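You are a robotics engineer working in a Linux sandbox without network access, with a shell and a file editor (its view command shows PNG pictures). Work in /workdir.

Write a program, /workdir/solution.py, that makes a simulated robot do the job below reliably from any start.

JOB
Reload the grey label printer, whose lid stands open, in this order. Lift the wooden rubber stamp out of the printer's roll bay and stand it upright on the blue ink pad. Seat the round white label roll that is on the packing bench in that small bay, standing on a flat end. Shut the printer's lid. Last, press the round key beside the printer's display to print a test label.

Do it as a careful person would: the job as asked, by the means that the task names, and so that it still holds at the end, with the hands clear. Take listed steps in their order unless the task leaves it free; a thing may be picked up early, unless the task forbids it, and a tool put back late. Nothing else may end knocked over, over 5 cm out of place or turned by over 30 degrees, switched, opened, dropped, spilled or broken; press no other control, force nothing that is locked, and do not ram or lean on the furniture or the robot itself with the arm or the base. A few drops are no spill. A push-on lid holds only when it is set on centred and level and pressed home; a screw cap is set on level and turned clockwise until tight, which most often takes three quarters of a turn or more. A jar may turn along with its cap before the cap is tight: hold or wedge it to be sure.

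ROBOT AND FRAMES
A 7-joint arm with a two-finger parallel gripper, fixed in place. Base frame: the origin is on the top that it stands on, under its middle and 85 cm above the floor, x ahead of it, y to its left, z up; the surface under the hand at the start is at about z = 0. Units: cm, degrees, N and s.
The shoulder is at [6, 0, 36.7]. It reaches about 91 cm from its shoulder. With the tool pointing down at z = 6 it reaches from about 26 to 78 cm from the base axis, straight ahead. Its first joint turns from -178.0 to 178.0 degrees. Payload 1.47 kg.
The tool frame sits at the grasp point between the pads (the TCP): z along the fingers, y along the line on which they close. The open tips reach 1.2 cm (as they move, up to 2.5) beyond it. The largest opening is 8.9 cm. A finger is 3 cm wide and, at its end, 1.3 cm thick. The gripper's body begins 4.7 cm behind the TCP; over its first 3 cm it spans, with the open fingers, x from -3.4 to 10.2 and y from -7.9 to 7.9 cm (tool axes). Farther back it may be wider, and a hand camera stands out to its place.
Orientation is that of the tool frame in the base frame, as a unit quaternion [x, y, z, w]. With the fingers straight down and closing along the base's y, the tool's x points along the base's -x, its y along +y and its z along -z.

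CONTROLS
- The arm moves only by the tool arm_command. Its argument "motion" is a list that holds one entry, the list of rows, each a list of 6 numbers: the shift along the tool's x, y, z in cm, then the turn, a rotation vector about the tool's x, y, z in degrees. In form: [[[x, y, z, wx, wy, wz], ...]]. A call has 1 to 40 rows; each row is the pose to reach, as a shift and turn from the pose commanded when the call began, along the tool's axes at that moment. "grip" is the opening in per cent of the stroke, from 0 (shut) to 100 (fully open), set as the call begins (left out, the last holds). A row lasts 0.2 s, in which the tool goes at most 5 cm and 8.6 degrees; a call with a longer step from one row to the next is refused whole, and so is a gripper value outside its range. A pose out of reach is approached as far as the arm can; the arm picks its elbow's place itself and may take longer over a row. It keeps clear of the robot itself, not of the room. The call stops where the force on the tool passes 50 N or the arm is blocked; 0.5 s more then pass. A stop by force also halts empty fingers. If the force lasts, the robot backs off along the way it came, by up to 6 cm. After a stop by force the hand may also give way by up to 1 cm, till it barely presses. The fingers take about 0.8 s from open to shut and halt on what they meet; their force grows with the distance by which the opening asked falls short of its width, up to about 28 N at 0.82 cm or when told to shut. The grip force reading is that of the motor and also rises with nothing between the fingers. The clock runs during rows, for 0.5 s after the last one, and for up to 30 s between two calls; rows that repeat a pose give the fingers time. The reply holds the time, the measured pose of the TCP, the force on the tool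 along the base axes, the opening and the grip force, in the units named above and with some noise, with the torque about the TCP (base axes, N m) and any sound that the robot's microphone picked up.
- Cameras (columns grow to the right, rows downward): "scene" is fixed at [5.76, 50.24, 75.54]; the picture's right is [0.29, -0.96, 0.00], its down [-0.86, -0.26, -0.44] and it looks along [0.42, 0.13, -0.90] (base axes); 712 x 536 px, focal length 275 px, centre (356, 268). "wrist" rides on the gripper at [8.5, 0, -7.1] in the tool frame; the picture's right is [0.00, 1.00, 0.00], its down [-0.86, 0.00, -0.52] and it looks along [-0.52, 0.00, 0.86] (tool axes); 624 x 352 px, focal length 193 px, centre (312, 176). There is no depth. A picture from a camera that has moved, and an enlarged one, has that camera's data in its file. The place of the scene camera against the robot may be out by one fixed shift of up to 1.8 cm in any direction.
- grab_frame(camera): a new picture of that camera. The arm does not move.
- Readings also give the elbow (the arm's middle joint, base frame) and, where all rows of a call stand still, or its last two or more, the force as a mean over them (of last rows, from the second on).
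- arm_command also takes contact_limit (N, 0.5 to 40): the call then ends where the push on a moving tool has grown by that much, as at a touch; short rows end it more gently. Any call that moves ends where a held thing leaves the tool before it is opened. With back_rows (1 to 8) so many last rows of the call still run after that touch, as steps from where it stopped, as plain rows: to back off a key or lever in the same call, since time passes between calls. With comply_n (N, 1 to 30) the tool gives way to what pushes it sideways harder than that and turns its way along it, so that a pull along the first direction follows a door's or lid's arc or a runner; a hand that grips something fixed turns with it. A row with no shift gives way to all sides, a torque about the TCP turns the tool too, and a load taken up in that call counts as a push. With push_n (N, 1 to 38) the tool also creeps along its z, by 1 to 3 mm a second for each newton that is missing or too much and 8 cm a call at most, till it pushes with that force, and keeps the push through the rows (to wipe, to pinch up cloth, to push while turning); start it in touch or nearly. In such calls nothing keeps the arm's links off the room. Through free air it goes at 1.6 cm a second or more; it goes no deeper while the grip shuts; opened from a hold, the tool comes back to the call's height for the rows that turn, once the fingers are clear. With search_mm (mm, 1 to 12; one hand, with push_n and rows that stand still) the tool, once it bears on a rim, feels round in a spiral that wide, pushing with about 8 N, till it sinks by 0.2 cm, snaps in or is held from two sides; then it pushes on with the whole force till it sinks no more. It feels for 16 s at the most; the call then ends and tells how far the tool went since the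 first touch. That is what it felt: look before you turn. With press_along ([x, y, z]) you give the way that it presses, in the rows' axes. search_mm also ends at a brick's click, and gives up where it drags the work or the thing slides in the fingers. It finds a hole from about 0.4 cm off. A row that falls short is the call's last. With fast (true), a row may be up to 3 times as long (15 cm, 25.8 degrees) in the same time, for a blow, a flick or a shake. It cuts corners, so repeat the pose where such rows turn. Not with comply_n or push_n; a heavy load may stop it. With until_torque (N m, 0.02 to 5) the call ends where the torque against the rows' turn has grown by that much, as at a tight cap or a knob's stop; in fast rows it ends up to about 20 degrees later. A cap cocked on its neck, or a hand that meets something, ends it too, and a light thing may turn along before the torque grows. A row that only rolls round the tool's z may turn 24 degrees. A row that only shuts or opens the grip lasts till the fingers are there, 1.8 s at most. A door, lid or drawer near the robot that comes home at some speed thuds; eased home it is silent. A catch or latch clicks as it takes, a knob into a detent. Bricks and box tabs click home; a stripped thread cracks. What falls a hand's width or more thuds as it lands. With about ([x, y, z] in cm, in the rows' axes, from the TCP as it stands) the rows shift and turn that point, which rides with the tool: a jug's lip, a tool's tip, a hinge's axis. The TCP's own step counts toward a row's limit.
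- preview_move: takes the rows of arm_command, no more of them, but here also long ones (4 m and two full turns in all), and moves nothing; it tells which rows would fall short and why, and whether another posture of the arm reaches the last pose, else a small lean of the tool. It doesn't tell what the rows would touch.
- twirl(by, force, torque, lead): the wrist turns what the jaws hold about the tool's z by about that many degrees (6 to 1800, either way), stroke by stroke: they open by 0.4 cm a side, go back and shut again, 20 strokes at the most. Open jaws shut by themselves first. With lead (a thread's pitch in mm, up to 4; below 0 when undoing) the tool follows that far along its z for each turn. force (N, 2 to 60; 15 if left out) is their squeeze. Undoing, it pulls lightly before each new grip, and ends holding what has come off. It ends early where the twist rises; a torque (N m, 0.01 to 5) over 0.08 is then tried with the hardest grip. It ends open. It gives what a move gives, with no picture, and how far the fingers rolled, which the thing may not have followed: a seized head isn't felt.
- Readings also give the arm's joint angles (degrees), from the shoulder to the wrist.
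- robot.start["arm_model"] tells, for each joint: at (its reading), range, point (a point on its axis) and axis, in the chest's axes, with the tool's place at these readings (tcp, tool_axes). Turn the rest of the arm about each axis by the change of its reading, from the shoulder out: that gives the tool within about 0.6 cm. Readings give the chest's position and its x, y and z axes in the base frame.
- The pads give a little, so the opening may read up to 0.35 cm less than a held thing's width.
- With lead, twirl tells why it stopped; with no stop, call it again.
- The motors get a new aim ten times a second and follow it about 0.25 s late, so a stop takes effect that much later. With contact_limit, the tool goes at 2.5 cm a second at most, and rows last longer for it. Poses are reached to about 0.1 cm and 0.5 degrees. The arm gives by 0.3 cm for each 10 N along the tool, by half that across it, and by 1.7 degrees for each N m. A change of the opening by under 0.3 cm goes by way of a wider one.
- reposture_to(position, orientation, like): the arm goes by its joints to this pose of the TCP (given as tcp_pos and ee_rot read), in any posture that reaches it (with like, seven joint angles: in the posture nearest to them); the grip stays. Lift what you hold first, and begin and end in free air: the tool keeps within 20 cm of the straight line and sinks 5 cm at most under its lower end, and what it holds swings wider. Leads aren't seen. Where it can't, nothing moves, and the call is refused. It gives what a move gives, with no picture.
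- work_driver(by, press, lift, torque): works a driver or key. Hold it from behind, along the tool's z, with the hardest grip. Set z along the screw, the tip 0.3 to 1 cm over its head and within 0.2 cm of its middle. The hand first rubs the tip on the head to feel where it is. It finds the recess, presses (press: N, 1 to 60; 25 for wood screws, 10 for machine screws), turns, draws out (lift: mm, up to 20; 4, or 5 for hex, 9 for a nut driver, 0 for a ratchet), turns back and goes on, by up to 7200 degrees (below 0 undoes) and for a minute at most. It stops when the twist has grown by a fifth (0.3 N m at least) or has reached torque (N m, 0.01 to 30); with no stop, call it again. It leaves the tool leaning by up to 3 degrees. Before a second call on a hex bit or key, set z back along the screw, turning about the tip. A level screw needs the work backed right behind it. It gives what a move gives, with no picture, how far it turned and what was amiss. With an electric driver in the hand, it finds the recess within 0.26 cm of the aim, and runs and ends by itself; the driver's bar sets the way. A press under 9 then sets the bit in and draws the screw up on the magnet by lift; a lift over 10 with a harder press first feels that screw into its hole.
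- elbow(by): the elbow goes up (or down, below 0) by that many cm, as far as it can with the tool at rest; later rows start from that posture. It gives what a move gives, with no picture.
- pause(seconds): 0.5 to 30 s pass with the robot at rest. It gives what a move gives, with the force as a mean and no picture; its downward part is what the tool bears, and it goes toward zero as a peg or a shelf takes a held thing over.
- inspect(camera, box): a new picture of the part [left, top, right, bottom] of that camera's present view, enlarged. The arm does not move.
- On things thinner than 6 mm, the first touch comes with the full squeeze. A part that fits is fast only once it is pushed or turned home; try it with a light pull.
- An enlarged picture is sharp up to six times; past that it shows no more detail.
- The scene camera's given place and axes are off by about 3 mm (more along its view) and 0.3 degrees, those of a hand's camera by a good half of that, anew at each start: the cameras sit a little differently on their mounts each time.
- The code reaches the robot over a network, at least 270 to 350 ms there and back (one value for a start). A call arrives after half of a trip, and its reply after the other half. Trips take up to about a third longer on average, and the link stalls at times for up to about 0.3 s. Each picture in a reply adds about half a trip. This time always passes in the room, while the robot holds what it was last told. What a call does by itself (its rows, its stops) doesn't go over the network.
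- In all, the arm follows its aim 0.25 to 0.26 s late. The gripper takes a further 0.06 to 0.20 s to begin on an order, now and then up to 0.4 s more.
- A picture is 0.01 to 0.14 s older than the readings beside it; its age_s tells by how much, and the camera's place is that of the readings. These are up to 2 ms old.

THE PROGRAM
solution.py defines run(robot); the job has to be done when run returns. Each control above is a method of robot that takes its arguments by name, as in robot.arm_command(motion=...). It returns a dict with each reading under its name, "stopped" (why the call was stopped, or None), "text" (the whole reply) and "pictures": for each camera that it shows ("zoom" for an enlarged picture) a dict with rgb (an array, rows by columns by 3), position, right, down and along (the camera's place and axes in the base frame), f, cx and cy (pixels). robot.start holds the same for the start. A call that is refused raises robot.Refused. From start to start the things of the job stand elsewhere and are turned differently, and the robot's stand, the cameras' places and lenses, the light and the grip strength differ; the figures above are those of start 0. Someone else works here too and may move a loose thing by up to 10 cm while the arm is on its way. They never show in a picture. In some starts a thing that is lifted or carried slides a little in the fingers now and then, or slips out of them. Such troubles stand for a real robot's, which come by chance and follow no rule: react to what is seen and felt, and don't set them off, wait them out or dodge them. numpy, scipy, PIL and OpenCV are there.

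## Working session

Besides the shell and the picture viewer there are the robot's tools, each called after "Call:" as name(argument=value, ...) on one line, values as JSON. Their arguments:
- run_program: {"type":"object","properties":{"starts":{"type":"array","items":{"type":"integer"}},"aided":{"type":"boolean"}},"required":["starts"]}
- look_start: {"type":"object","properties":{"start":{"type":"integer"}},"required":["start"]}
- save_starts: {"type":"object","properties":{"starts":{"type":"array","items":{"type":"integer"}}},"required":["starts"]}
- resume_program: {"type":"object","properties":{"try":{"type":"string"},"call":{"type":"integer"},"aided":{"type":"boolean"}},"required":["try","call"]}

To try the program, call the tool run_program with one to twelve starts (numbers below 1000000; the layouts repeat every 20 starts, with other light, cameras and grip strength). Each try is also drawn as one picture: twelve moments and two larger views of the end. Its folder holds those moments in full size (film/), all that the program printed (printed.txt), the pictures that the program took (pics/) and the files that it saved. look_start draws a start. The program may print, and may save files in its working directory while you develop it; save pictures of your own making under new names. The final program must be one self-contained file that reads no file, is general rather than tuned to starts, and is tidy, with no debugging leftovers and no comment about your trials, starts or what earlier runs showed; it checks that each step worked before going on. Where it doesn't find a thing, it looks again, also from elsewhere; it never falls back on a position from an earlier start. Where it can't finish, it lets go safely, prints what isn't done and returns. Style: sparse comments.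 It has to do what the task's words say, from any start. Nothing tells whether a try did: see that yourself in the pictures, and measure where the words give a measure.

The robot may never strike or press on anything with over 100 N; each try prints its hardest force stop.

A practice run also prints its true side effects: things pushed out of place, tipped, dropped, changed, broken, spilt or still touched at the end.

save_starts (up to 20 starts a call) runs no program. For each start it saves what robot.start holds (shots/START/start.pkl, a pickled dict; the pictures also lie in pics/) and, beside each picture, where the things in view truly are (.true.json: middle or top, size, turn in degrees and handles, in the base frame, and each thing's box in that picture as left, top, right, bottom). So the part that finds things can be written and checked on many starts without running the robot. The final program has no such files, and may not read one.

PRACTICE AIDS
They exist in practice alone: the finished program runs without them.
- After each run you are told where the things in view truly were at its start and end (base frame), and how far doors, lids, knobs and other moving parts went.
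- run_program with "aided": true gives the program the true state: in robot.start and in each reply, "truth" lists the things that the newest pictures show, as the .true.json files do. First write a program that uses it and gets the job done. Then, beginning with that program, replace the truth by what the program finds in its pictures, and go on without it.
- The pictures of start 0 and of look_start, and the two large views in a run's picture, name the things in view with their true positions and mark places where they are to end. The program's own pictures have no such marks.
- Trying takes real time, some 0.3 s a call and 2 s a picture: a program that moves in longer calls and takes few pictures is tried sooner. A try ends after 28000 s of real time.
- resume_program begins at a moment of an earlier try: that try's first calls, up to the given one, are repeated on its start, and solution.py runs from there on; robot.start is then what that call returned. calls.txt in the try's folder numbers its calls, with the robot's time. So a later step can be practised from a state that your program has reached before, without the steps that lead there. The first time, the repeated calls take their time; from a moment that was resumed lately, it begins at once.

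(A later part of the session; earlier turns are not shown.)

View /tmp/m1.png

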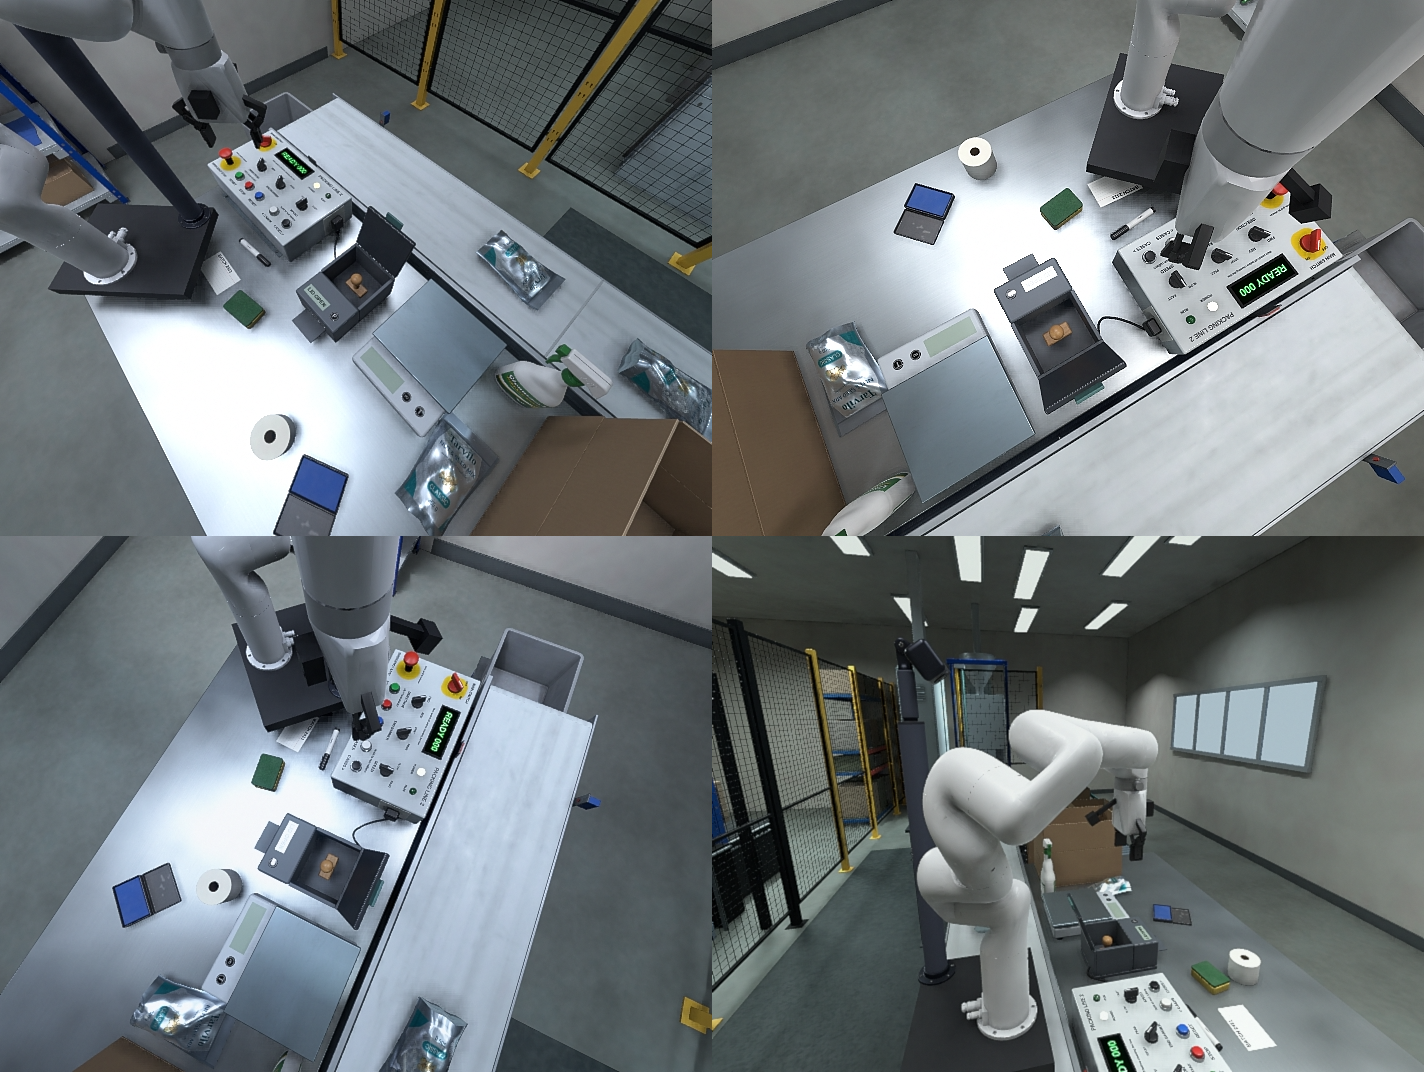

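View /tmp/m2.png

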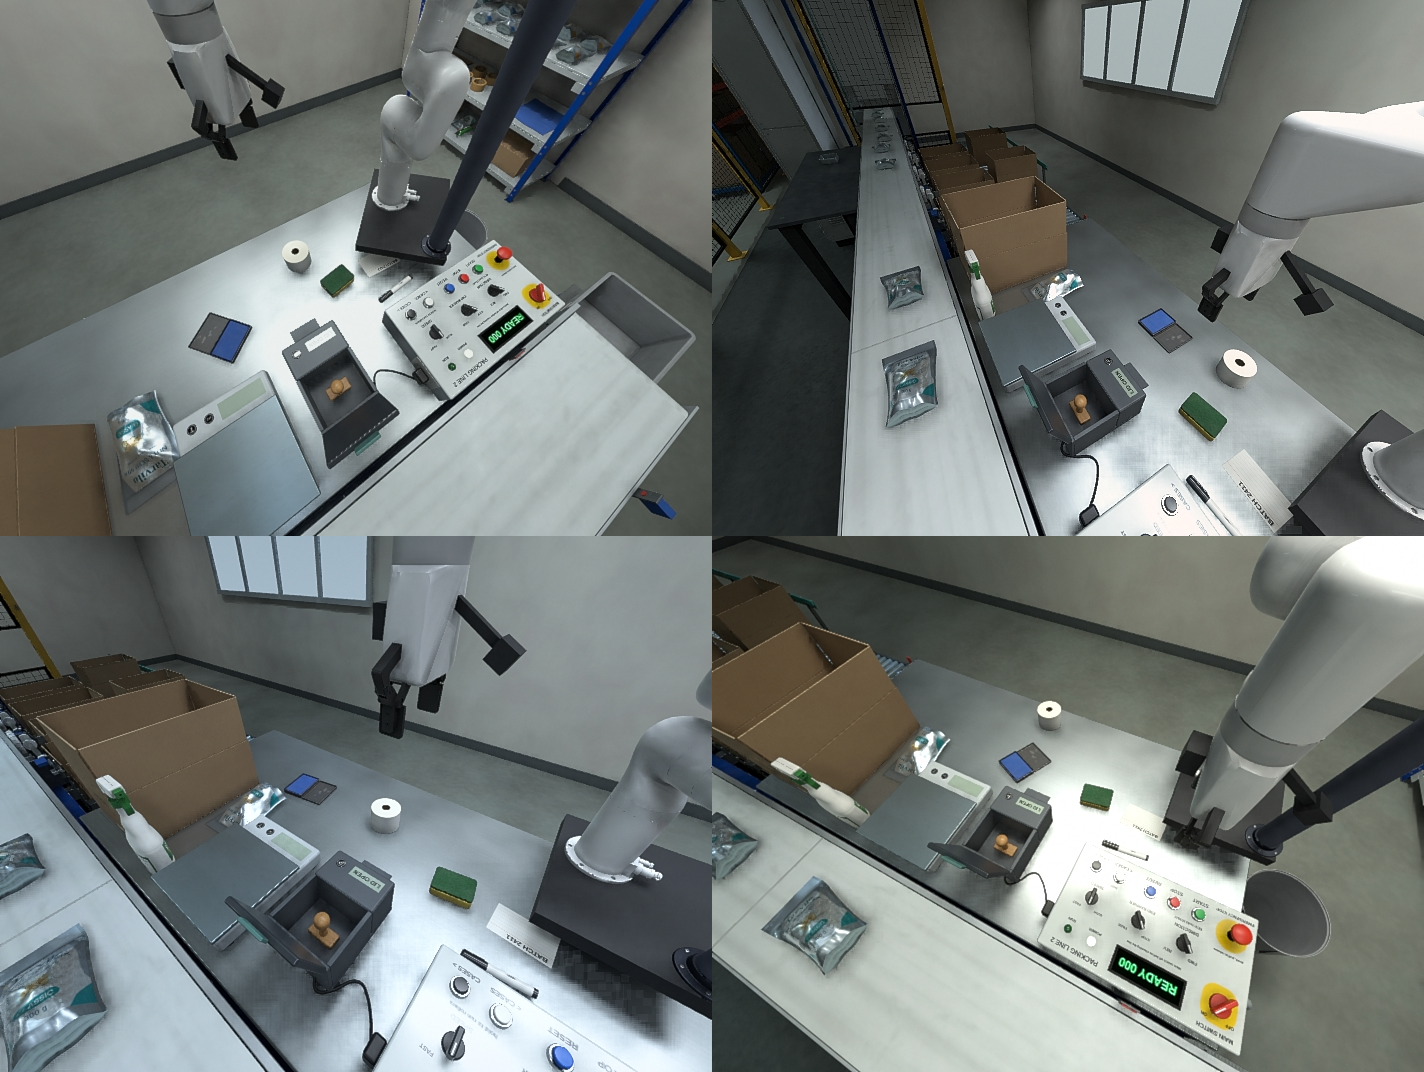

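View /tmp/m3.png

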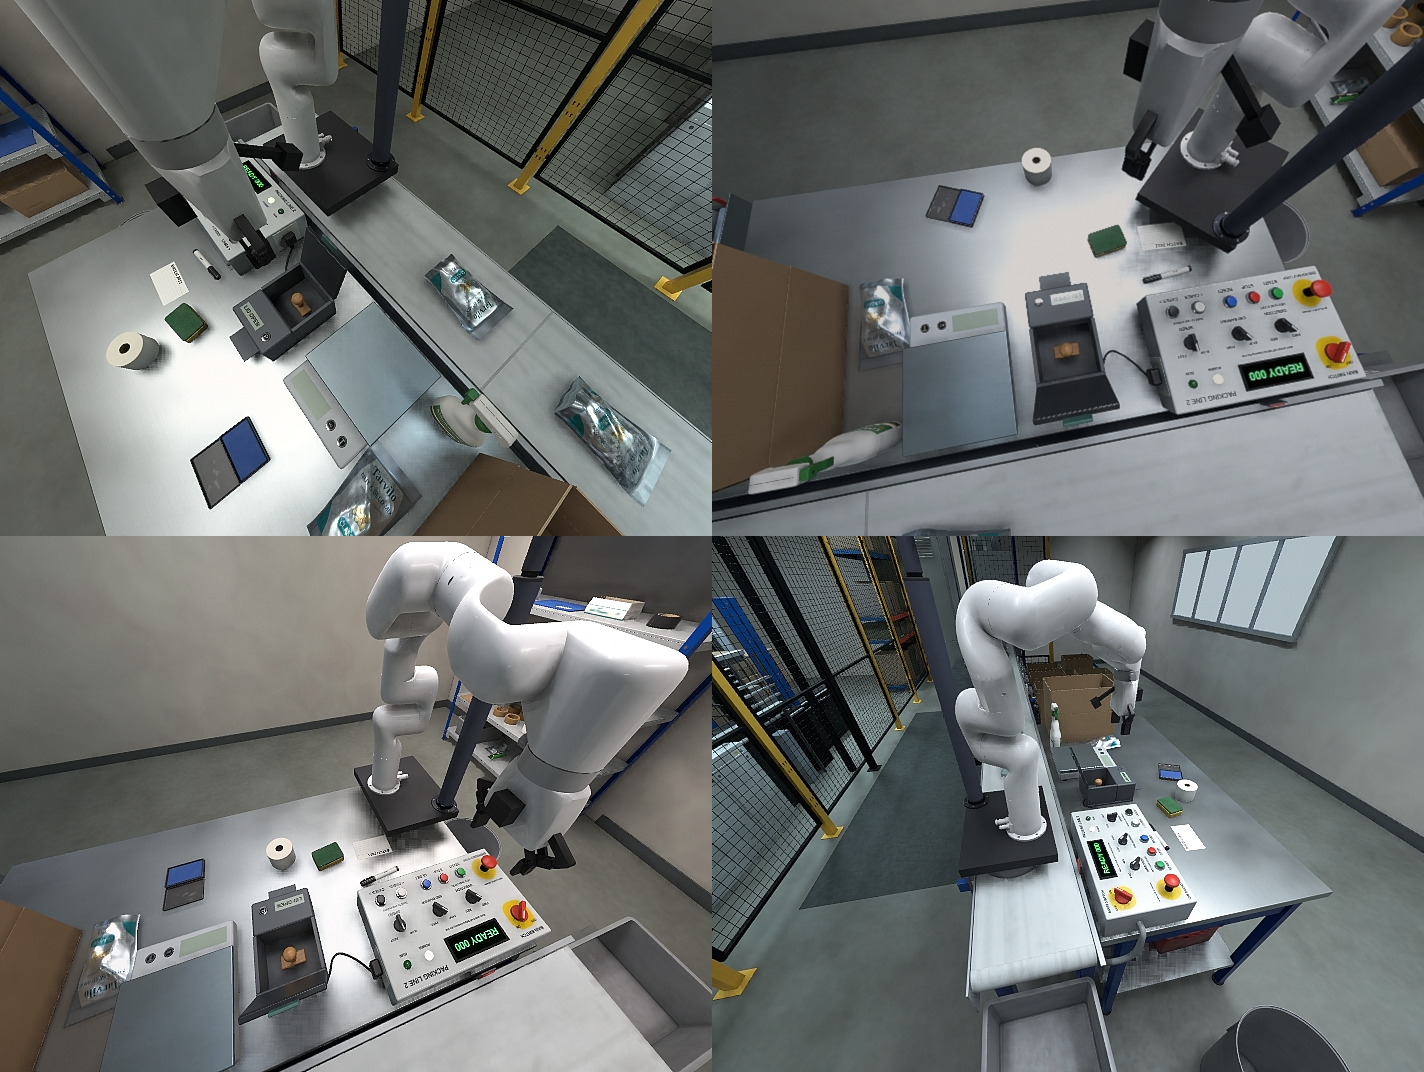

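View /tmp/m4.png

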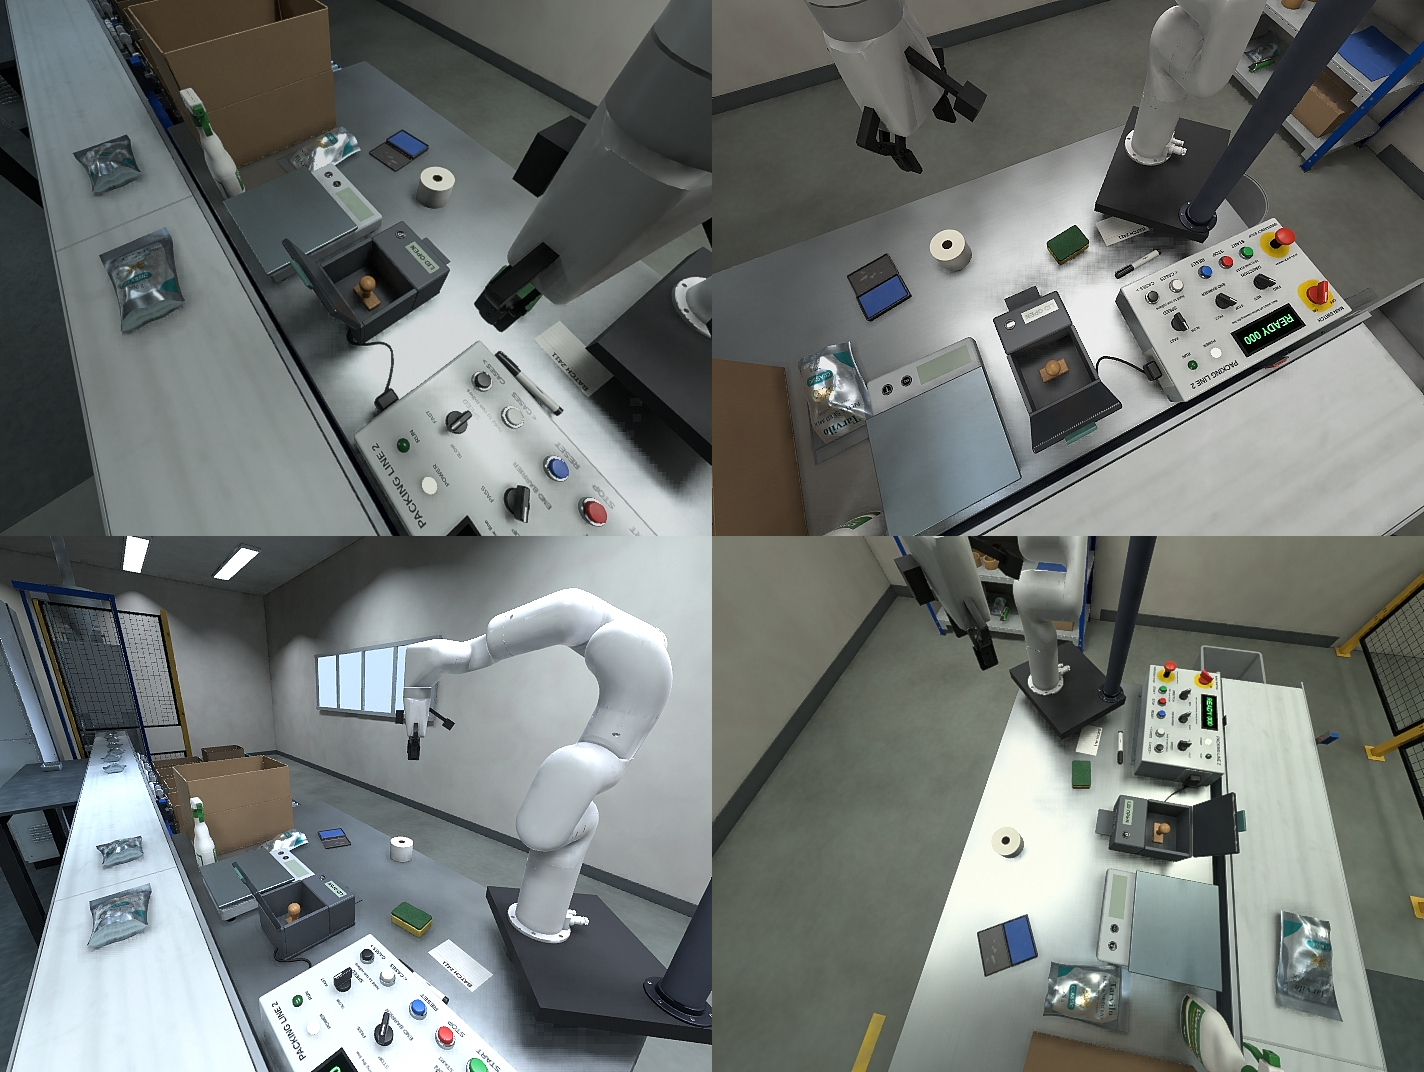

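```bash
mkdir -p /workdir/dev && cd /workdir && cat > dev/mini.py <<'EOF'
import numpy as np, pickle
from scipy.spatial.transform import Rotation as Rot, Slerp
def tool(theta, tilt=0.0):
    # theta: heading of tool x; tilt>0 lifts the camera side
    t=np.radians(theta)
    x=np.array([np.cos(t),np.sin(t),0]); z=np.array([0,0,-1.]); y=np.cross(z,x)
    return np.stack([x,y,z],1)@Rot.from_euler('y',tilt,degrees=True).as_matrix()
class A:
    def __init__(s,robot):
        s.r=robot; s.last=robot.start
    @property
    def p(s): return np.array(s.last['tcp_pos'],float)
    @property
    def R(s): return Rot.from_quat(s.last['ee_rot']).as_matrix()
    def path(s,poses,step=4.0,turn=8.0,**kw):
        seq=[];p0,R0=s.p,s.R
        for p,R in poses:
            p=np.array(p,float)
            rv=Rot.from_matrix(R0.T@R).as_rotvec()
            n=int(max(1,np.ceil(np.linalg.norm(p-p0)/step),np.ceil(np.degrees(np.linalg.norm(rv))/turn)))
            for i in range(1,n+1): seq.append((p0+(p-p0)*i/n,R0@Rot.from_rotvec(rv*i/n).as_matrix()))
            p0,R0=p,R
        while seq:
            pc,Rc=s.p,s.R
            part,seq=seq[:20],seq[20:]
            rows=[list(Rc.T@(p-pc))+list(Rot.from_matrix(Rc.T@R).as_rotvec(degrees=True)) for p,R in part]
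            s.last=s.r.arm_command(motion=[[[float(v) for v in r] for r in rows]],**kw)
            if s.last['stopped']: print('STOP',s.last['stopped']); break
        return s.last
    def go(s,p,R,**kw): return s.path([(p,R)],**kw)
    def turn_to(s,theta):
        q=s.last['joint angles']; cur=np.degrees(np.arctan2(s.R[1,0],s.R[0,0]))
        d=(theta-cur+180)%360-180
        if abs(q[6]-d)>165: d-=360*np.sign(d)
        n=int(abs(d)//60)+1
        return s.path([(s.p,tool(cur+d*i/n)) for i in range(1,n+1)])
    def grip(s,g):
        s.last=s.r.arm_command(motion=[[[0]*6]],grip=g); return s.last
def thing(r,name):
    T=r['truth']
    if isinstance(T,dict): T=T.get('things',T)
    return [t for t in T if t['name']==name][0]
EOF
cat dev/mini.py > solution.py; cat >> solution.py <<'EOF'
def run(robot):
    a=A(robot); S=robot.start
    print(S['truth'])
    st=thing(S,'rubber stamp'); c=np.array(st['centre']); yaw=st['yaw']
    ex=np.array([np.cos(np.radians(yaw)),np.sin(np.radians(yaw)),0]); ey=np.array([-ex[1],ex[0],0])
    B=np.array([c[0],c[1],c[2]-5.1])
    r=a.turn_to(0); print(r['text'], r['pictures'].keys())
    r=a.turn_to(yaw-90); print(r['text'])
    r=a.go(B+[0,0,30],tool(yaw-90)); print(r['text'])
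    r=robot.grab_frame(camera='wrist'); print(r['text'],r.keys())
    r=robot.inspect(camera='wrist',box=[156,0,468,176]); print(r['text'],{k:(v if k!='rgb' else v.shape) for k,v in r['pictures']['zoom'].items()})
    r=a.go(B+[0,0,20],tool(yaw-90)); print(r['text'])
    r=robot.inspect(camera='wrist',box=[156,0,468,300]); print(r['text'],{k:(v if k!='rgb' else v.shape) for k,v in r['pictures']['zoom'].items()})
    r=a.go(B+[0,0,22]-8*ey,tool(yaw-90,20)); print(r['text'])
    r=robot.inspect(camera='wrist',box=[156,0,468,300])
    r=a.go(B+[0,0,22]-12*ey,tool(yaw-90,-20)); print(r['text'])
    r=robot.inspect(camera='wrist',box=[156,0,468,300])
    r=a.go(B+[0,0,14],tool(yaw-90)); print(r['text'])
    r=robot.inspect(camera='wrist',box=[212,50,412,250])
    r=robot.inspect(camera='scene',box=[200,250,450,450])
    r=a.go(B+[0,0,25],tool(yaw-90))
    print(robot.preview_move(motion=[[[30,0,0,0,0,0],[0,-60,0,0,0,0],[0,60,0,0,0,0]]]))
    for name,key in (('label roll','centre'),('ink pad','top')):
        q=np.array(thing(S,name)[key])
        r=a.go([q[0],q[1],25],tool(yaw-90))
        r=a.go([q[0],q[1],q[2]+10],tool(yaw-90)); print(r['text'])
        r=robot.inspect(camera='wrist',box=[212,0,412,200])
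        r=a.go([q[0],q[1],25],tool(yaw-90))
EOF
```

```text
(no output)
```

Call:
run_program(starts=[9], aided=true)

```text
start 9: the program ran to its end; ended at 42 s after 25 calls; force stops 0; side effects: none; picture: runs/002_start9/film.png
truly, at the start (base frame, cm): rubber stamp middle [50.0, 45.8, 5.1], turned 0.0 degrees; ink pad top [62.8, 7.1, 1.4], turned 92.0 degrees; label roll middle [38.0, 1.2, 3.2], turned 79.0 degrees; printer roll bay top [50.0, 45.8, 1.2], turned 0.0 degrees; printer lid middle [50.0, 54.9, 16.1], turned to 110.0 degrees (shut 0.0, open 110.0); print key middle [54.5, 34.5, 10.0], slid to -0.0 (shut 0.0, open 0.2); roller outfeed button middle [25.0, 42.0, 10.8], slid to -0.0 (shut 0.0, open 0.4); sponge middle [34.0, 19.0, 1.6]; label printer middle [50.0, 39.5, 5.0], turned 0.0 degrees; speed dial middle [23.0, 49.2, 11.4], turned to 60.0 degrees (shut 0.0, open 120.0)
truly, at the end (base frame, cm): rubber stamp middle [50.0, 45.8, 5.1], turned 0.0 degrees; ink pad top [62.8, 7.1, 1.4], turned 92.0 degrees; label roll middle [38.0, 1.2, 3.2], turned 79.0 degrees; printer roll bay top [50.0, 45.8, 1.2], turned 0.0 degrees; printer lid middle [50.0, 54.9, 16.1], turned to 110.0 degrees (shut 0.0, open 110.0); print key middle [54.5, 34.5, 10.0], slid to -0.0 (shut 0.0, open 0.2); ink pad middle [59.2, 7.0, 0.8], turned 92.0 degrees; sponge middle [34.0, 19.0, 1.6]; label printer middle [50.0, 39.5, 5.0], turned 0.0 degrees; nut pouch middle [94.7, 31.0, 3.1], turned 92.0 degrees
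truly, parts that move: printer lid turns from 0 (shut) to 110 (open) degrees: 110 at the start, 110 to 110 on the way, 110 at the end; print key slides from 0 (shut) to 2 (open) mm: -0 at the start, -0 to -0 on the way, -0 at the end; roller outfeed button slides from 0 (shut) to 4 (open) mm: -0 at the start, -0 to -0 on the way, -0 at the end; speed dial turns from 0 (shut) to 120 (open) degrees: 60 at the start, 60 to 60 on the way, 60 at the end; spray bottle trigger turns from 0 (shut) to 20 (open) degrees: -0 at the start, -0 to -0 on the way, -0 at the end; roller return button slides from 0 (shut) to 4 (open) mm: -0 at the start, -0 to -0 on the way, -0 at the end; scale power key slides from 0 (shut) to 2 (open) mm: -0 at the start, -0 to -0 on the way, -0 at the end; end barrier switch turns from 0 (shut) to 70 (open) degrees: 0 at the start, 0 to 0 on the way, 0 at the end
en': [0.0, 0.2]}, {'name': 'label printer', 'centre': [50.0, 39.5, 5.0], 'size': [15.0, 26.0, 10.0], 'yaw': 0.0, 'tilt': 0, 'foot_top_z': [0.0, 10.0]}, {'name': 'label printer cord', 'centre': [37.8, 51.7, 0.9], 'corners': [[31.5, 55.0, 0.3], [31.1, 54.3, 0.9], [46.0, 52.5, 2.0], [45.7, 53.1, 1.7]], 'top_z': 2.1}, {'name': 'label printer plug', 'centre': [30.4, 55.0, 5.0], 'size': [3.6, 4.0, 4.3], 'yaw': 90.0, 'tilt': 89, 'foot_top_z': [3.0, 7.1]}, {'name': 'roller outfeed button', 'centre': [25.0, 42.0, 10.8], 'handles': [[25.0, 42.0, 11.5]], 'moves': 'slides', 'axis': [0.0, 0.0, -1.0], 'now': -0.0, 'shut_open': [0.0, 0.4]}, {'name': 'speed dial', 'centre': [23.0, 49.2, 11.4], 'handles': [[23.0, 49.2, 12.1]], 'moves': 'turns', 'axis': [0.0, 0.0, -1.0], 'pivot': [23.0, 49.2, 10.0], 'now': 60.0, 'shut_open': [0.0, 120.0]}, {'name': 'check scale', 'centre': [75.0, 46.3, 3.5], 'size': [24.0, 29.5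, 7.0], 'yaw': 0.0, 'tilt': 0, 'foot_top_z': [0.0, 7.0]}, {'name': 'roller return button', 'centre': [19.0, 42.0, 10.8], 'handles': [[19.0, 42.0, 11.5]], 'moves': 'slides', 'axis': [0.0, 0.0, -1.0], 'now': -0.0, 'shut_open': [0.0, 0.4]}, {'name': 'scale power key', 'centre': [78.5, 35.0, 5.2], 'handles': [[78.5, 35.0, 5.4]], 'moves': 'slides', 'axis': [0.0, 0.0, -1.0], 'now': -0.0, 'shut_open': [0.0, 0.2]}, {'name': 'sponge', 'centre': [34.0, 19.0, 1.6], 'corners': [[37.9, 22.7, 0.3], [29.1, 21.2, 0.3], [30.1, 15.3, 0.3], [38.9, 16.8, 1.7]], 'top_z': 3.2}, {'name': 'tare key', 'centre': [82.5, 35.0, 5.2], 'handles': [[82.5, 35.0, 5.4]], 'moves': 'slides', 'axis': [0.0, 0.0, -1.0], 'now': -0.0, 'shut_open': [0.0, 0.2]}], 'pictures': {}}
clock: 31.6
tcp_pos: [37.9, 1.29, 13.3]
ee_rot: [-0.705, 0.709, 0.002, -0.001]
contact_force: [-0.1, -0.4, 0.8]
ft_torque: [0.03, 0.03, 0.06]
gripper_width: 8.88
finger_force: 0.0
joint angles: [11.0, -3.3, -9.0, 159.5, -1.0, 24.1, 93.2]
elbow: [9.55, -0.06, 66.14]
joints allow a turn about the tool's z of: [80.0, -270.0]
chest position: [0.0, 0.0, 36.68]
chest axes: [[1.0, 0.0, 0.0], [0.0, 1.0, 0.0], [0.0, 0.0, 1.0]]
clock: 38.5
tcp_pos: [62.64, 7.05, 11.61]
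ee_rot: [-0.705, 0.709, -0.002, -0.001]
contact_force: [-0.7, -0.7, 0.2]
ft_torque: [-0.04, 0.01, 0.02]
gripper_width: 8.88
finger_force: 0.0
joint angles: [11.3, 35.9, -4.6, 103.8, 3.8, 40.4, 95.0]
elbow: [27.24, 3.82, 57.38]
joints allow a turn about the tool's z of: [110.0, -310.0]
chest position: [0.0, 0.0, 36.68]
chest axes: [[1.0, 0.0, 0.0], [0.0, 1.0, 0.0], [0.0, 0.0, 1.0]]
```

```bash
cd /workdir/runs/002_start9; ls . pics film; cat calls.txt | cut -c1-200; cut -c1-400 printed.txt | sed -n 2,200p | grep -v chest
```

```text
.:
calls.txt
film
film.png
pics
printed.txt
solution.py

film:
00_0s.png
01_7s.png
02_7s.png
03_12s.png
04_19s.png
05_19s.png
06_26s.png
07_26s.png
08_32s.png
09_39s.png
10_39s.png
11_42s.png

pics:
000_scene.json
000_scene.png
000_wrist.json
000_wrist.png
007_wrist.json
007_wrist.png
008_zoom.json
008_zoom.png
010_zoom.json
010_zoom.png
012_zoom.json
012_zoom.png
015_zoom.json
015_zoom.png
017_zoom.json
017_zoom.png
018_zoom.json
018_zoom.png
025_zoom.json
025_zoom.png
030_zoom.json
030_zoom.png
1 5.0 s arm_command
2 6.7 s arm_command
3 9.9 s arm_command
4 12.2 s arm_command
5 12.6 s grab_frame
6 13.1 s inspect
7 14.8 s arm_command
8 15.1 s inspect
9 16.8 s arm_command
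10 17.1 s inspect
11 19.2 s arm_command
12 19.5 s inspect
13 22.1 s arm_command
14 22.5 s inspect
15 23.1 s inspect
16 25.5 s arm_command
17 25.9 s preview_move
18 29.9 s arm_command
19 31.6 s arm_command
20 31.9 s inspect
21 33.7 s arm_command
22 36.7 s arm_command
23 38.5 s arm_command
24 38.9 s inspect
25 41.5 s arm_command
clock: 6.7
tcp_pos: [39.53, 24.03, 41.26]
ee_rot: [1.0, -0.001, 0.0, 0.001]
contact_force: [0.2, 1.7, -0.5]
ft_torque: [0.02, 0.01, 0.0]
gripper_width: 8.88
finger_force: 0.1
joint angles: [28.5, -13.0, 6.4, 116.5, 1.4, 76.5, 34.5]
elbow: [4.42, -0.03, 66.42]
joints allow a turn about the tool's z of: [140.0, -210.0]
clock: 9.9
tcp_pos: [39.56, 24.01, 41.22]
ee_rot: [-0.705, 0.71, 0.0, 0.0]
contact_force: [0.6, 0.2, 0.3]
ft_torque: [-0.02, -0.02, 0.01]
gripper_width: 8.88
finger_force: 0.0
joint angles: [18.4, -13.5, 15.2, 116.6, 3.6, 76.5, 122.8]
elbow: [3.87, 0.45, 66.6]
joints allow a turn about the tool's z of: [50.0, -300.0]
clock: 12.2
tcp_pos: [49.98, 46.01, 30.1]
ee_rot: [0.708, -0.706, -0.002, 0.001]
contact_force: [0.0, 0.4, 0.5]
ft_torque: [-0.03, -0.05, -0.04]
gripper_width: 8.88
finger_force: 0.0
joint angles: [35.3, 35.9, 16.2, 72.4, -9.6, 73.1, 141.3]
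elbow: [22.67, 13.72, 57.33]
joints allow a turn about the tool's z of: [40.0, -340.0]
taken dict_keys(['stopped', 'text', 'taken', 'truth', 'pictures'])
2.00 times; it has an f, cx and cy of its own {'position': array([49.97, 37.44, 37.1 ]), 'right': array([-1.    , -0.0035,  0.0026]), 'down': array([-0.0017,  0.855 ,  0.5188]), 'along': array([-0.0039,  0.5188, -0.8549]), 'f': 386.1, 'cx': 312.0, 'cy': 352.0, 'age_s': 0.017, 'rgb': (352, 624, 3)}
clock: 14.8
tcp_pos: [49.99, 45.73, 20.11]
ee_rot: [0.708, -0.706, -0.001, -0.001]
contact_force: [0.8, -0.3, 0.4]
ft_torque: [-0.02, 0.01, -0.01]
gripper_width: 8.88
finger_force: 0.0
joint angles: [35.4, 40.0, 14.5, 82.4, -10.7, 58.8, 142.0]
elbow: [23.76, 14.18, 55.76]
joints allow a turn about the tool's z of: [40.0, -340.0]
1.17 times; it has an f, cx and cy of its own {'position': array([49.96, 37.15, 27.02]), 'right': array([-1.    , -0.0044, -0.0036]), 'down': array([-0.0057,  0.856 ,  0.517 ]), 'along': array([ 8.00e-04,  5.17e-01, -8.56e-01]), 'f': 226.5, 'cx': 312.0, 'cy': 206.5, 'age_s': 0.021, 'rgb': (352, 624, 3)}
clock: 16.8
tcp_pos: [50.07, 37.79, 22.01]
ee_rot: [-0.696, 0.697, -0.122, -0.121]
contact_force: [0.7, -0.4, 0.5]
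ft_torque: [0.05, 0.03, -0.01]
gripper_width: 8.88
finger_force: 0.0
joint angles: [40.3, 39.3, 8.1, 78.4, -18.9, 78.3, 143.8]
elbow: [22.88, 15.03, 56.23]
joints allow a turn about the tool's z of: [40.0, -340.0]
clock: 19.2
tcp_pos: [49.73, 33.81, 21.88]
ee_rot: [0.697, -0.697, -0.122, -0.12]
contact_force: [-0.7, -0.7, -0.3]
ft_torque: [0.01, 0.0, 0.01]
gripper_width: 8.88
finger_force: 0.1
joint angles: [10.4, 18.6, 24.2, 118.2, 15.9, 35.0, 110.5]
elbow: [19.26, 4.64, 62.87]
joints allow a turn about the tool's z of: [70.0, -340.0]
clock: 22.1
tcp_pos: [50.12, 45.67, 14.12]
ee_rot: [0.708, -0.706, 0.0, -0.003]
contact_force: [0.3, -0.8, 0.1]
ft_torque: [0.02, 0.02, 0.01]
gripper_width: 8.88
finger_force: 0.0
joint angles: [38.2, 44.7, 10.2, 84.3, -9.2, 51.6, 141.1]
elbow: [24.48, 15.56, 54.11]
joints allow a turn about the tool's z of: [60.0, -340.0]
{'stopped': None, 'text': 'would fall short: row 2, 3 (row 2: the arm is stretched; short by 42.6 cm and 0.0 degrees; another posture of the arm reaches the last pose)', 'would fall short': 'row 2, 3 (row 2: the arm is stretched; short by 42.6 cm and 0.0 degrees; another posture of the arm reaches the last pose)', 'truth': [{'name': 'rubber stamp', 'centre': [50.0, 45.8, 5.1], 'size': [6.2, 3.2, 7
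clock: 31.6
tcp_pos: [37.9, 1.29, 13.3]
ee_rot: [-0.705, 0.709, 0.002, -0.001]
contact_force: [-0.1, -0.4, 0.8]
ft_torque: [0.03, 0.03, 0.06]
gripper_width: 8.88
finger_force: 0.0
joint angles: [11.0, -3.3, -9.0, 159.5, -1.0, 24.1, 93.2]
elbow: [9.55, -0.06, 66.14]
joints allow a turn about the tool's z of: [80.0, -270.0]
clock: 38.5
tcp_pos: [62.64, 7.05, 11.61]
ee_rot: [-0.705, 0.709, -0.002, -0.001]
contact_force: [-0.7, -0.7, 0.2]
ft_torque: [-0.04, 0.01, 0.02]
gripper_width: 8.88
finger_force: 0.0
joint angles: [11.3, 35.9, -4.6, 103.8, 3.8, 40.4, 95.0]
elbow: [27.24, 3.82, 57.38]
joints allow a turn about the tool's z of: [110.0, -310.0]
```

View /workdir/runs/002_start9/film.png

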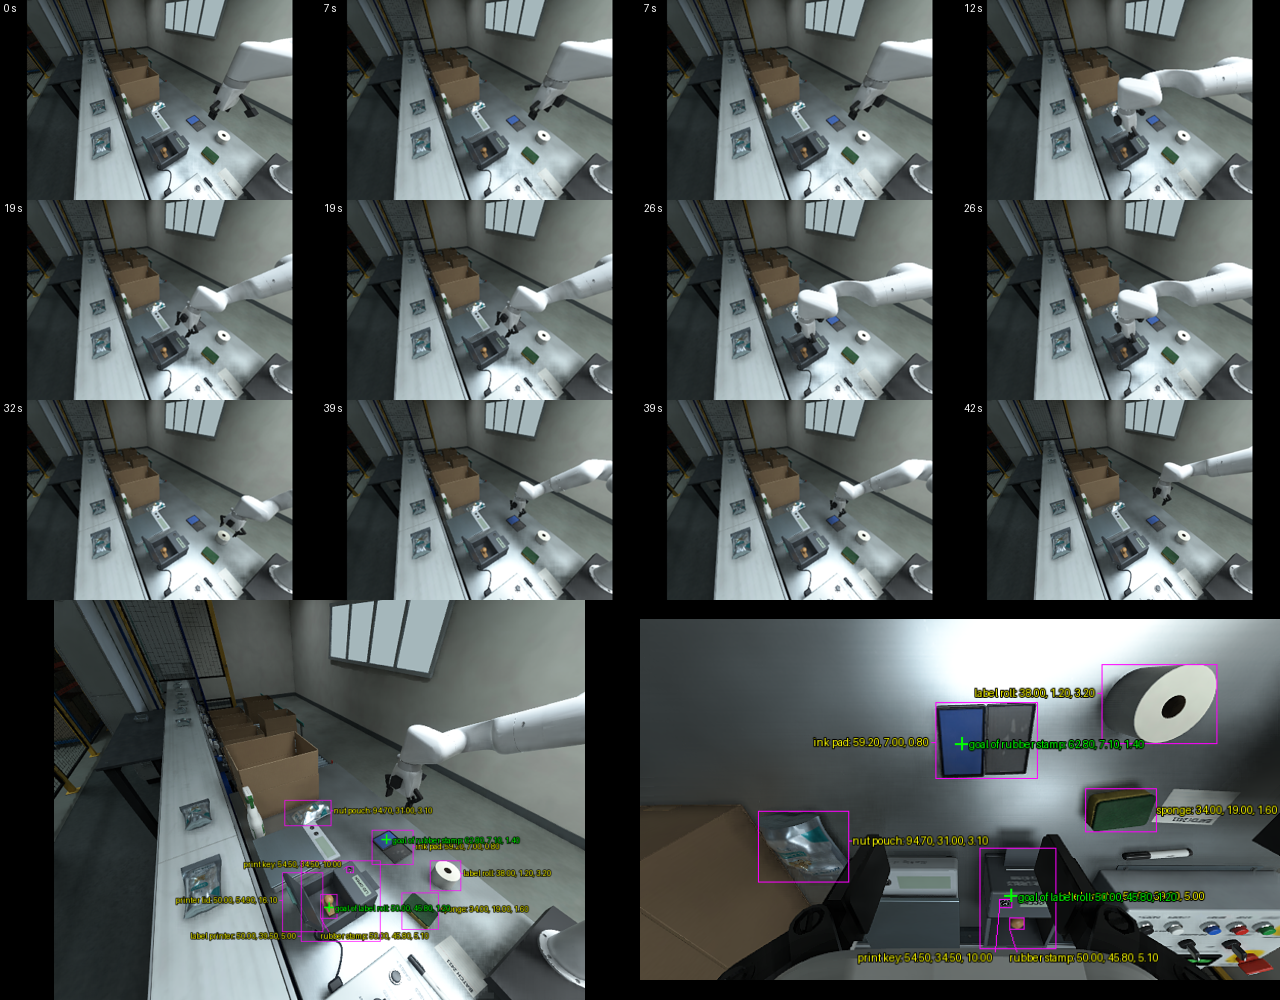

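```bash
cd /workdir && cat > dev/mont.py <<'EOF'
import sys
from PIL import Image, ImageDraw
out=sys.argv[1]; cols=int(sys.argv[2]); sc=float(sys.argv[3]); fs=sys.argv[4:]
ims=[Image.open(f).convert('RGB') for f in fs]
ims=[i.resize((int(i.width*sc),int(i.height*sc)),Image.LANCZOS) for i in ims]
w=max(i.width for i in ims);h=max(i.height for i in ims)
M=Image.new('RGB',(w*cols,h*((len(ims)+cols-1)//cols)))
for k,i in enumerate(ims):
    ImageDraw.Draw(i).text((3,3),'/'.join(fs[k].split('/')[-3:]),fill=(255,255,0))
    M.paste(i,((k%cols)*w,(k//cols)*h))
M.save(out)
EOF
cd runs/002_start9/pics; python3 /workdir/dev/mont.py /tmp/a.png 2 1.2 007_wrist.png 008_zoom.png 010_zoom.png 012_zoom.png 015_zoom.png 017_zoom.png 025_zoom.png 030_zoom.png
```

```text
(no output)
```

View /tmp/a.png

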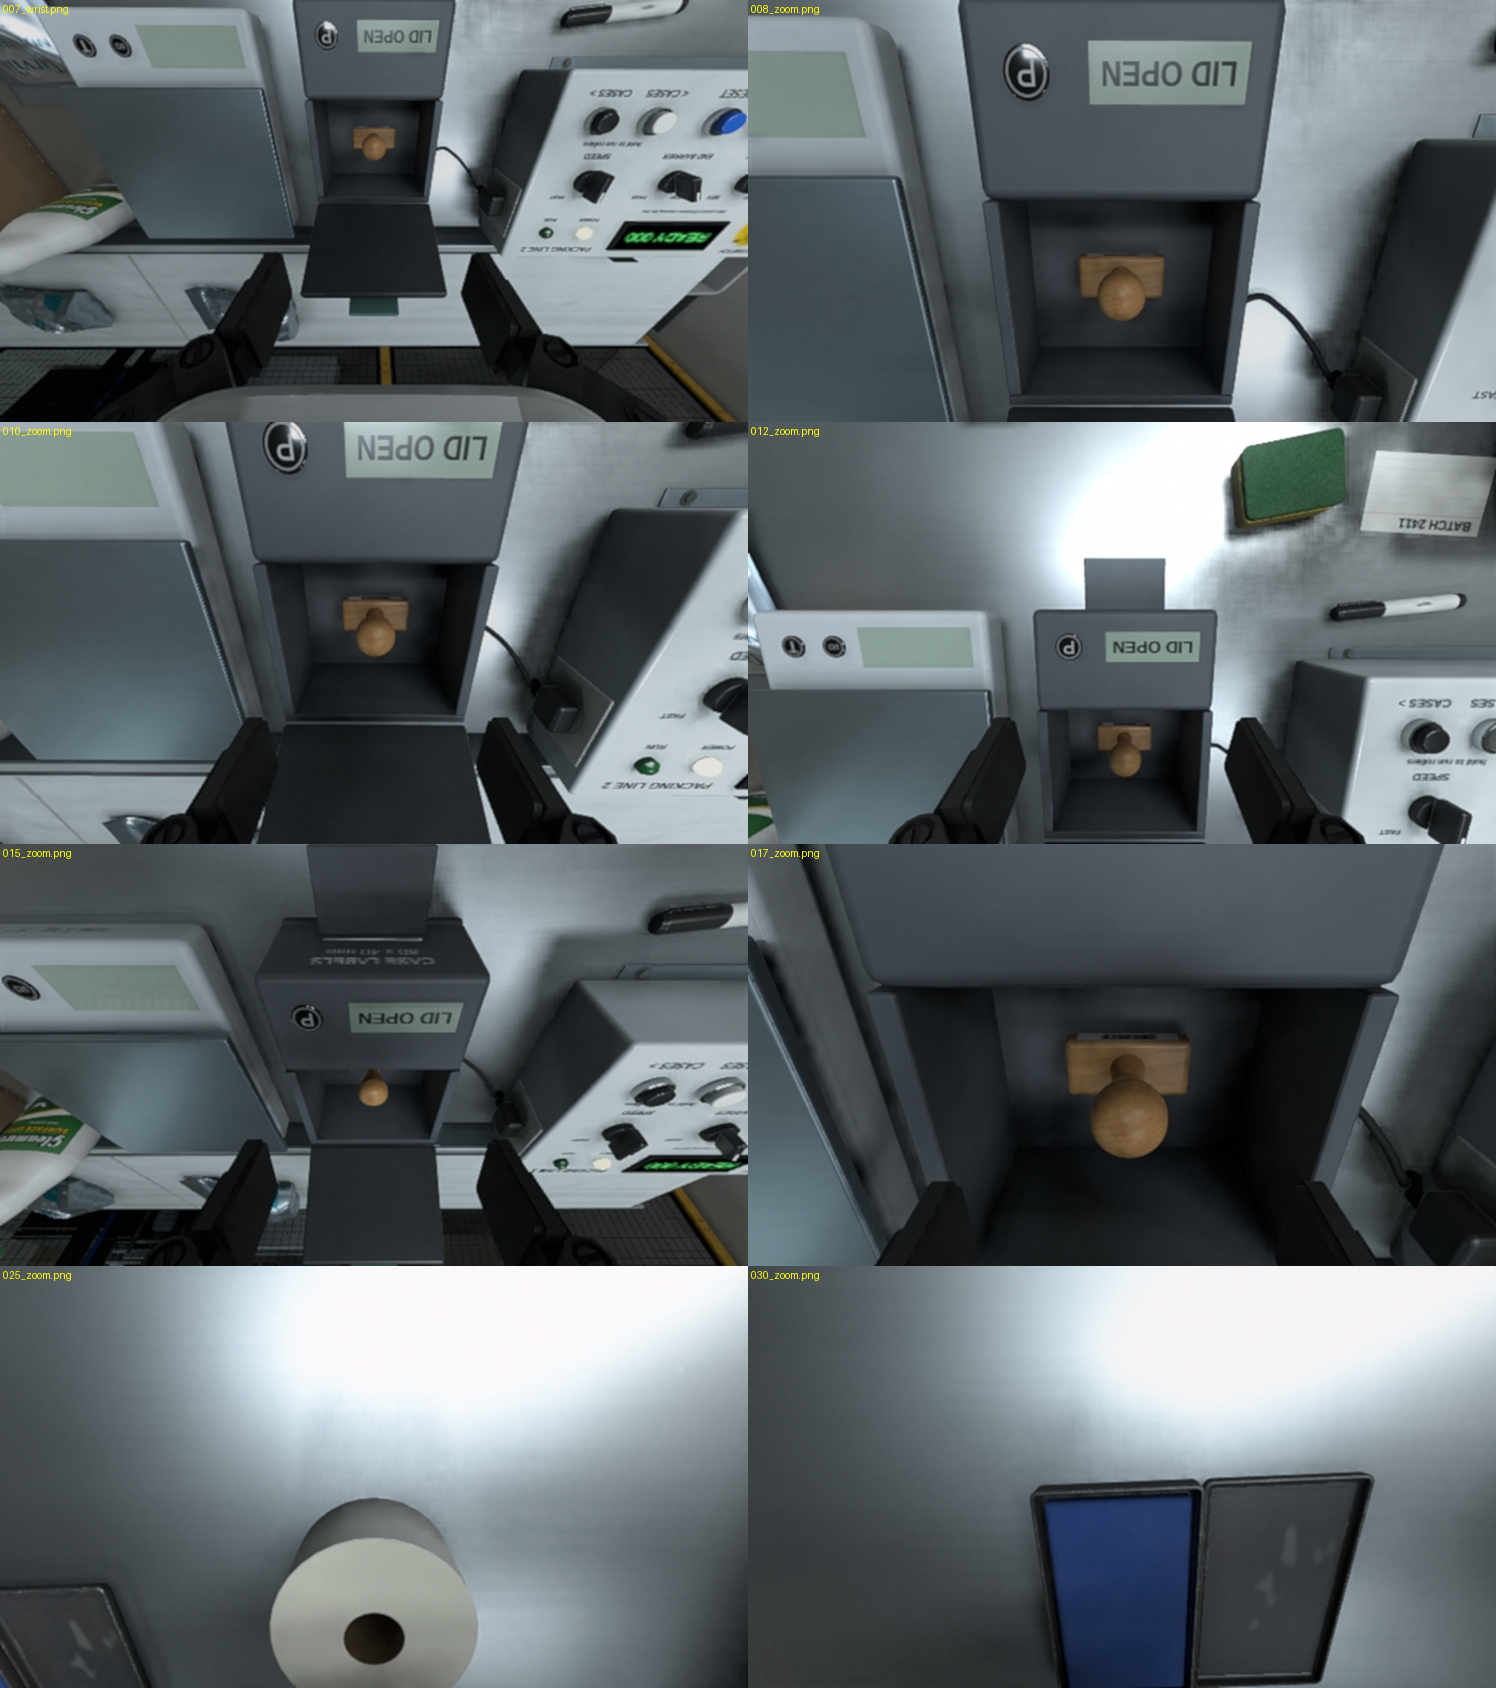

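View /workdir/runs/002_start9/pics/018_zoom.png

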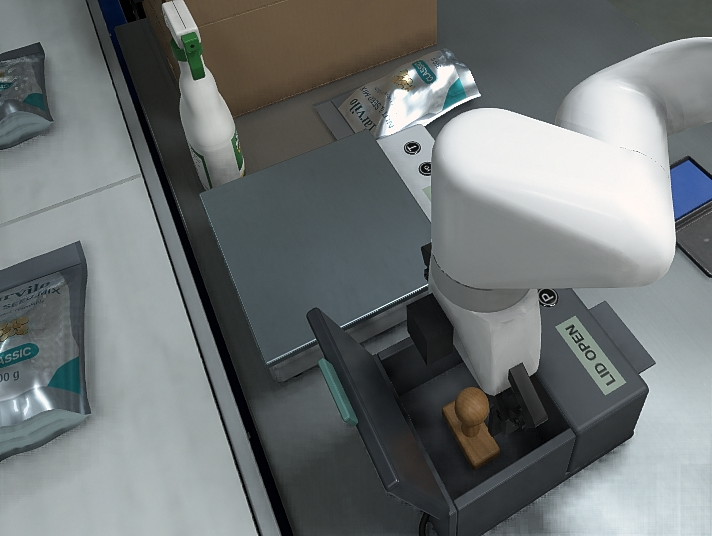

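```bash
cd /workdir && cat dev/mini.py > solution.py; cat >> solution.py <<'EOF'
def zoom(robot,cam,p,size):
    d=np.array(p)-cam['position']; z=d@cam['along']
    u=cam['cx']+cam['f']*(d@cam['right'])/z; v=cam['cy']+cam['f']*(d@cam['down'])/z
    h=cam['f']*size/z/2; w=h*712/536
    return robot.inspect(camera='scene',box=[int(u-w),int(v-h),int(u+w),int(v+h)])
def run(robot):
    a=A(robot); S=robot.start; cam=S['pictures']['scene']
    P=np.array([38,-10,55.])
    a.turn_to(90)
    a.go(P,tool(90))
    d=P-cam['position']; th=np.degrees(np.arctan2(d[1],d[0]))
    el=np.degrees(np.arctan2(d[2]+5,np.hypot(d[0],d[1])))
    a.go(P,tool(th,el)); a.go(P,tool(th,el)); print(a.last['text'])
    for g in (100,90,60,38,0):
        a.grip(g); print(a.last['tcp_pos'],a.last['ee_rot'],a.last['gripper_width'])
        zoom(robot,cam,P+[0,0,4],18)
    a.grip(100)
    R=tool(th,el)@Rot.from_euler('z',90,degrees=True).as_matrix()
    a.go(P,R);a.go(P,R); print(a.last['text'])
    zoom(robot,cam,P+[0,0,9],30)
    a.grip(38)
    zoom(robot,cam,P+[0,0,4],18)
    a.grip(100)
    a.go(P,tool(th,el))
    zoom(robot,cam,P+[0,0,9],30)
EOF
```

```text
(no output)
```

Call:
run_program(starts=[7])

```text
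start 7: the program ran to its end; ended at 31 s after 23 calls; force stops 0; side effects: none; picture: runs/003_start7/film.png
truly, at the start (base frame, cm): rubber stamp middle [39.2, 30.0, 0.1], turned 90.0 degrees; ink pad top [69.9, 50.9, -3.6], turned -116.0 degrees; label roll middle [77.4, 13.9, -1.8], turned -4.0 degrees; printer roll bay top [39.2, 30.0, -3.8], turned 90.0 degrees; printer lid middle [30.1, 30.0, 11.1], turned to 110.0 degrees (shut 0.0, open 110.0); print key middle [50.5, 34.5, 5.0], slid to -0.0 (shut 0.0, open 0.2); speed dial middle [35.8, 3.0, 6.4], turned to 60.0 degrees (shut 0.0, open 120.0); roller outfeed button middle [43.0, 5.0, 5.8], slid to -0.0 (shut 0.0, open 0.4); roller return button middle [43.0, -1.0, 5.8], slid to -0.0 (shut 0.0, open 0.4); end barrier switch middle [35.8, -8.0, 6.4], turned to 0.0 degrees (shut 0.0, open 70.0); reset button middle [43.0, -8.5, 5.8], slid to -0.0 (shut 0.0, open 0.4); label printer plug middle [30.0, 10.4, 0.0], turned -180.0 degrees; stop button middle [43.0, -14.0, 5.8], slid to -0.0 (shut 0.0, open 0.4)
truly, at the end (base frame, cm): rubber stamp middle [39.2, 30.0, 0.1], turned 90.0 degrees; ink pad top [69.9, 50.9, -3.6], turned -116.0 degrees; label roll middle [77.4, 13.9, -1.8], turned -4.0 degrees; printer lid middle [30.1, 30.0, 11.1], turned to 110.0 degrees (shut 0.0, open 110.0)
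truly, parts that move: printer lid turns from 0 (shut) to 110 (open) degrees: 110 at the start, 110 to 110 on the way, 110 at the end; print key slides from 0 (shut) to 2 (open) mm: -0 at the start, -0 to -0 on the way, -0 at the end; speed dial turns from 0 (shut) to 120 (open) degrees: 60 at the start, 60 to 60 on the way, 60 at the end; roller outfeed button slides from 0 (shut) to 4 (open) mm: -0 at the start, -0 to -0 on the way, -0 at the end; roller return button slides from 0 (shut) to 4 (open) mm: -0 at the start, -0 to -0 on the way, -0 at the end; end barrier switch turns from 0 (shut) to 70 (open) degrees: 0 at the start, 0 to 0 on the way, 0 at the end; reset button slides from 0 (shut) to 4 (open) mm: -0 at the start, -0 to -0 on the way, -0 at the end; stop button slides from 0 (shut) to 4 (open) mm: -0 at the start, -0 to -0 on the way, -0 at the end
clock: 8.2
tcp_pos: [38.01, -10.01, 55.0]
ee_rot: [0.868, 0.488, -0.082, 0.045]
contact_force: [0.3, -0.2, 0.4]
ft_torque: [0.0, 0.01, 0.02]
gripper_width: 8.87
finger_force: 0.0
joint angles: [33.6, -24.0, -29.8, 98.6, -21.1, 108.3, -57.8]
elbow: [1.01, -6.68, 65.15]
joints allow a turn about the tool's z of: [250.0, -170.0]
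chest position: [-0.0, 0.01, 36.68]
chest axes: [[1.0, 0.0, 0.0], [0.0, 1.0, 0.0], [0.0, 0.0, 1.0]]
[38.0, -10.02, 55.01] [0.868, 0.488, -0.081, 0.045] 8.87
[38.01, -10.01, 54.99] [0.868, 0.488, -0.08, 0.047] 8.0
[38.01, -10.01, 54.99] [0.868, 0.488, -0.08, 0.047] 5.27
[38.02, -10.01, 54.99] [0.868, 0.488, -0.08, 0.047] 3.4
[38.01, -10.01, 54.98] [0.868, 0.488, -0.08, 0.047] 0.0
clock: 23.0
tcp_pos: [37.94, -10.03, 54.99]
ee_rot: [0.959, -0.268, -0.025, 0.089]
contact_force: [-0.2, 0.8, -0.3]
ft_torque: [-0.03, -0.02, -0.02]
gripper_width: 8.86
finger_force: 0.0
joint angles: [15.6, -21.3, -17.9, 99.4, -16.2, 105.9, 26.5]
elbow: [0.5, -3.23, 65.71]
joints allow a turn about the tool's z of: [160.0, -260.0]
chest position: [-0.0, 0.01, 36.68]
chest axes: [[1.0, 0.0, 0.0], [0.0, 1.0, 0.0], [0.0, 0.0, 1.0]]
```

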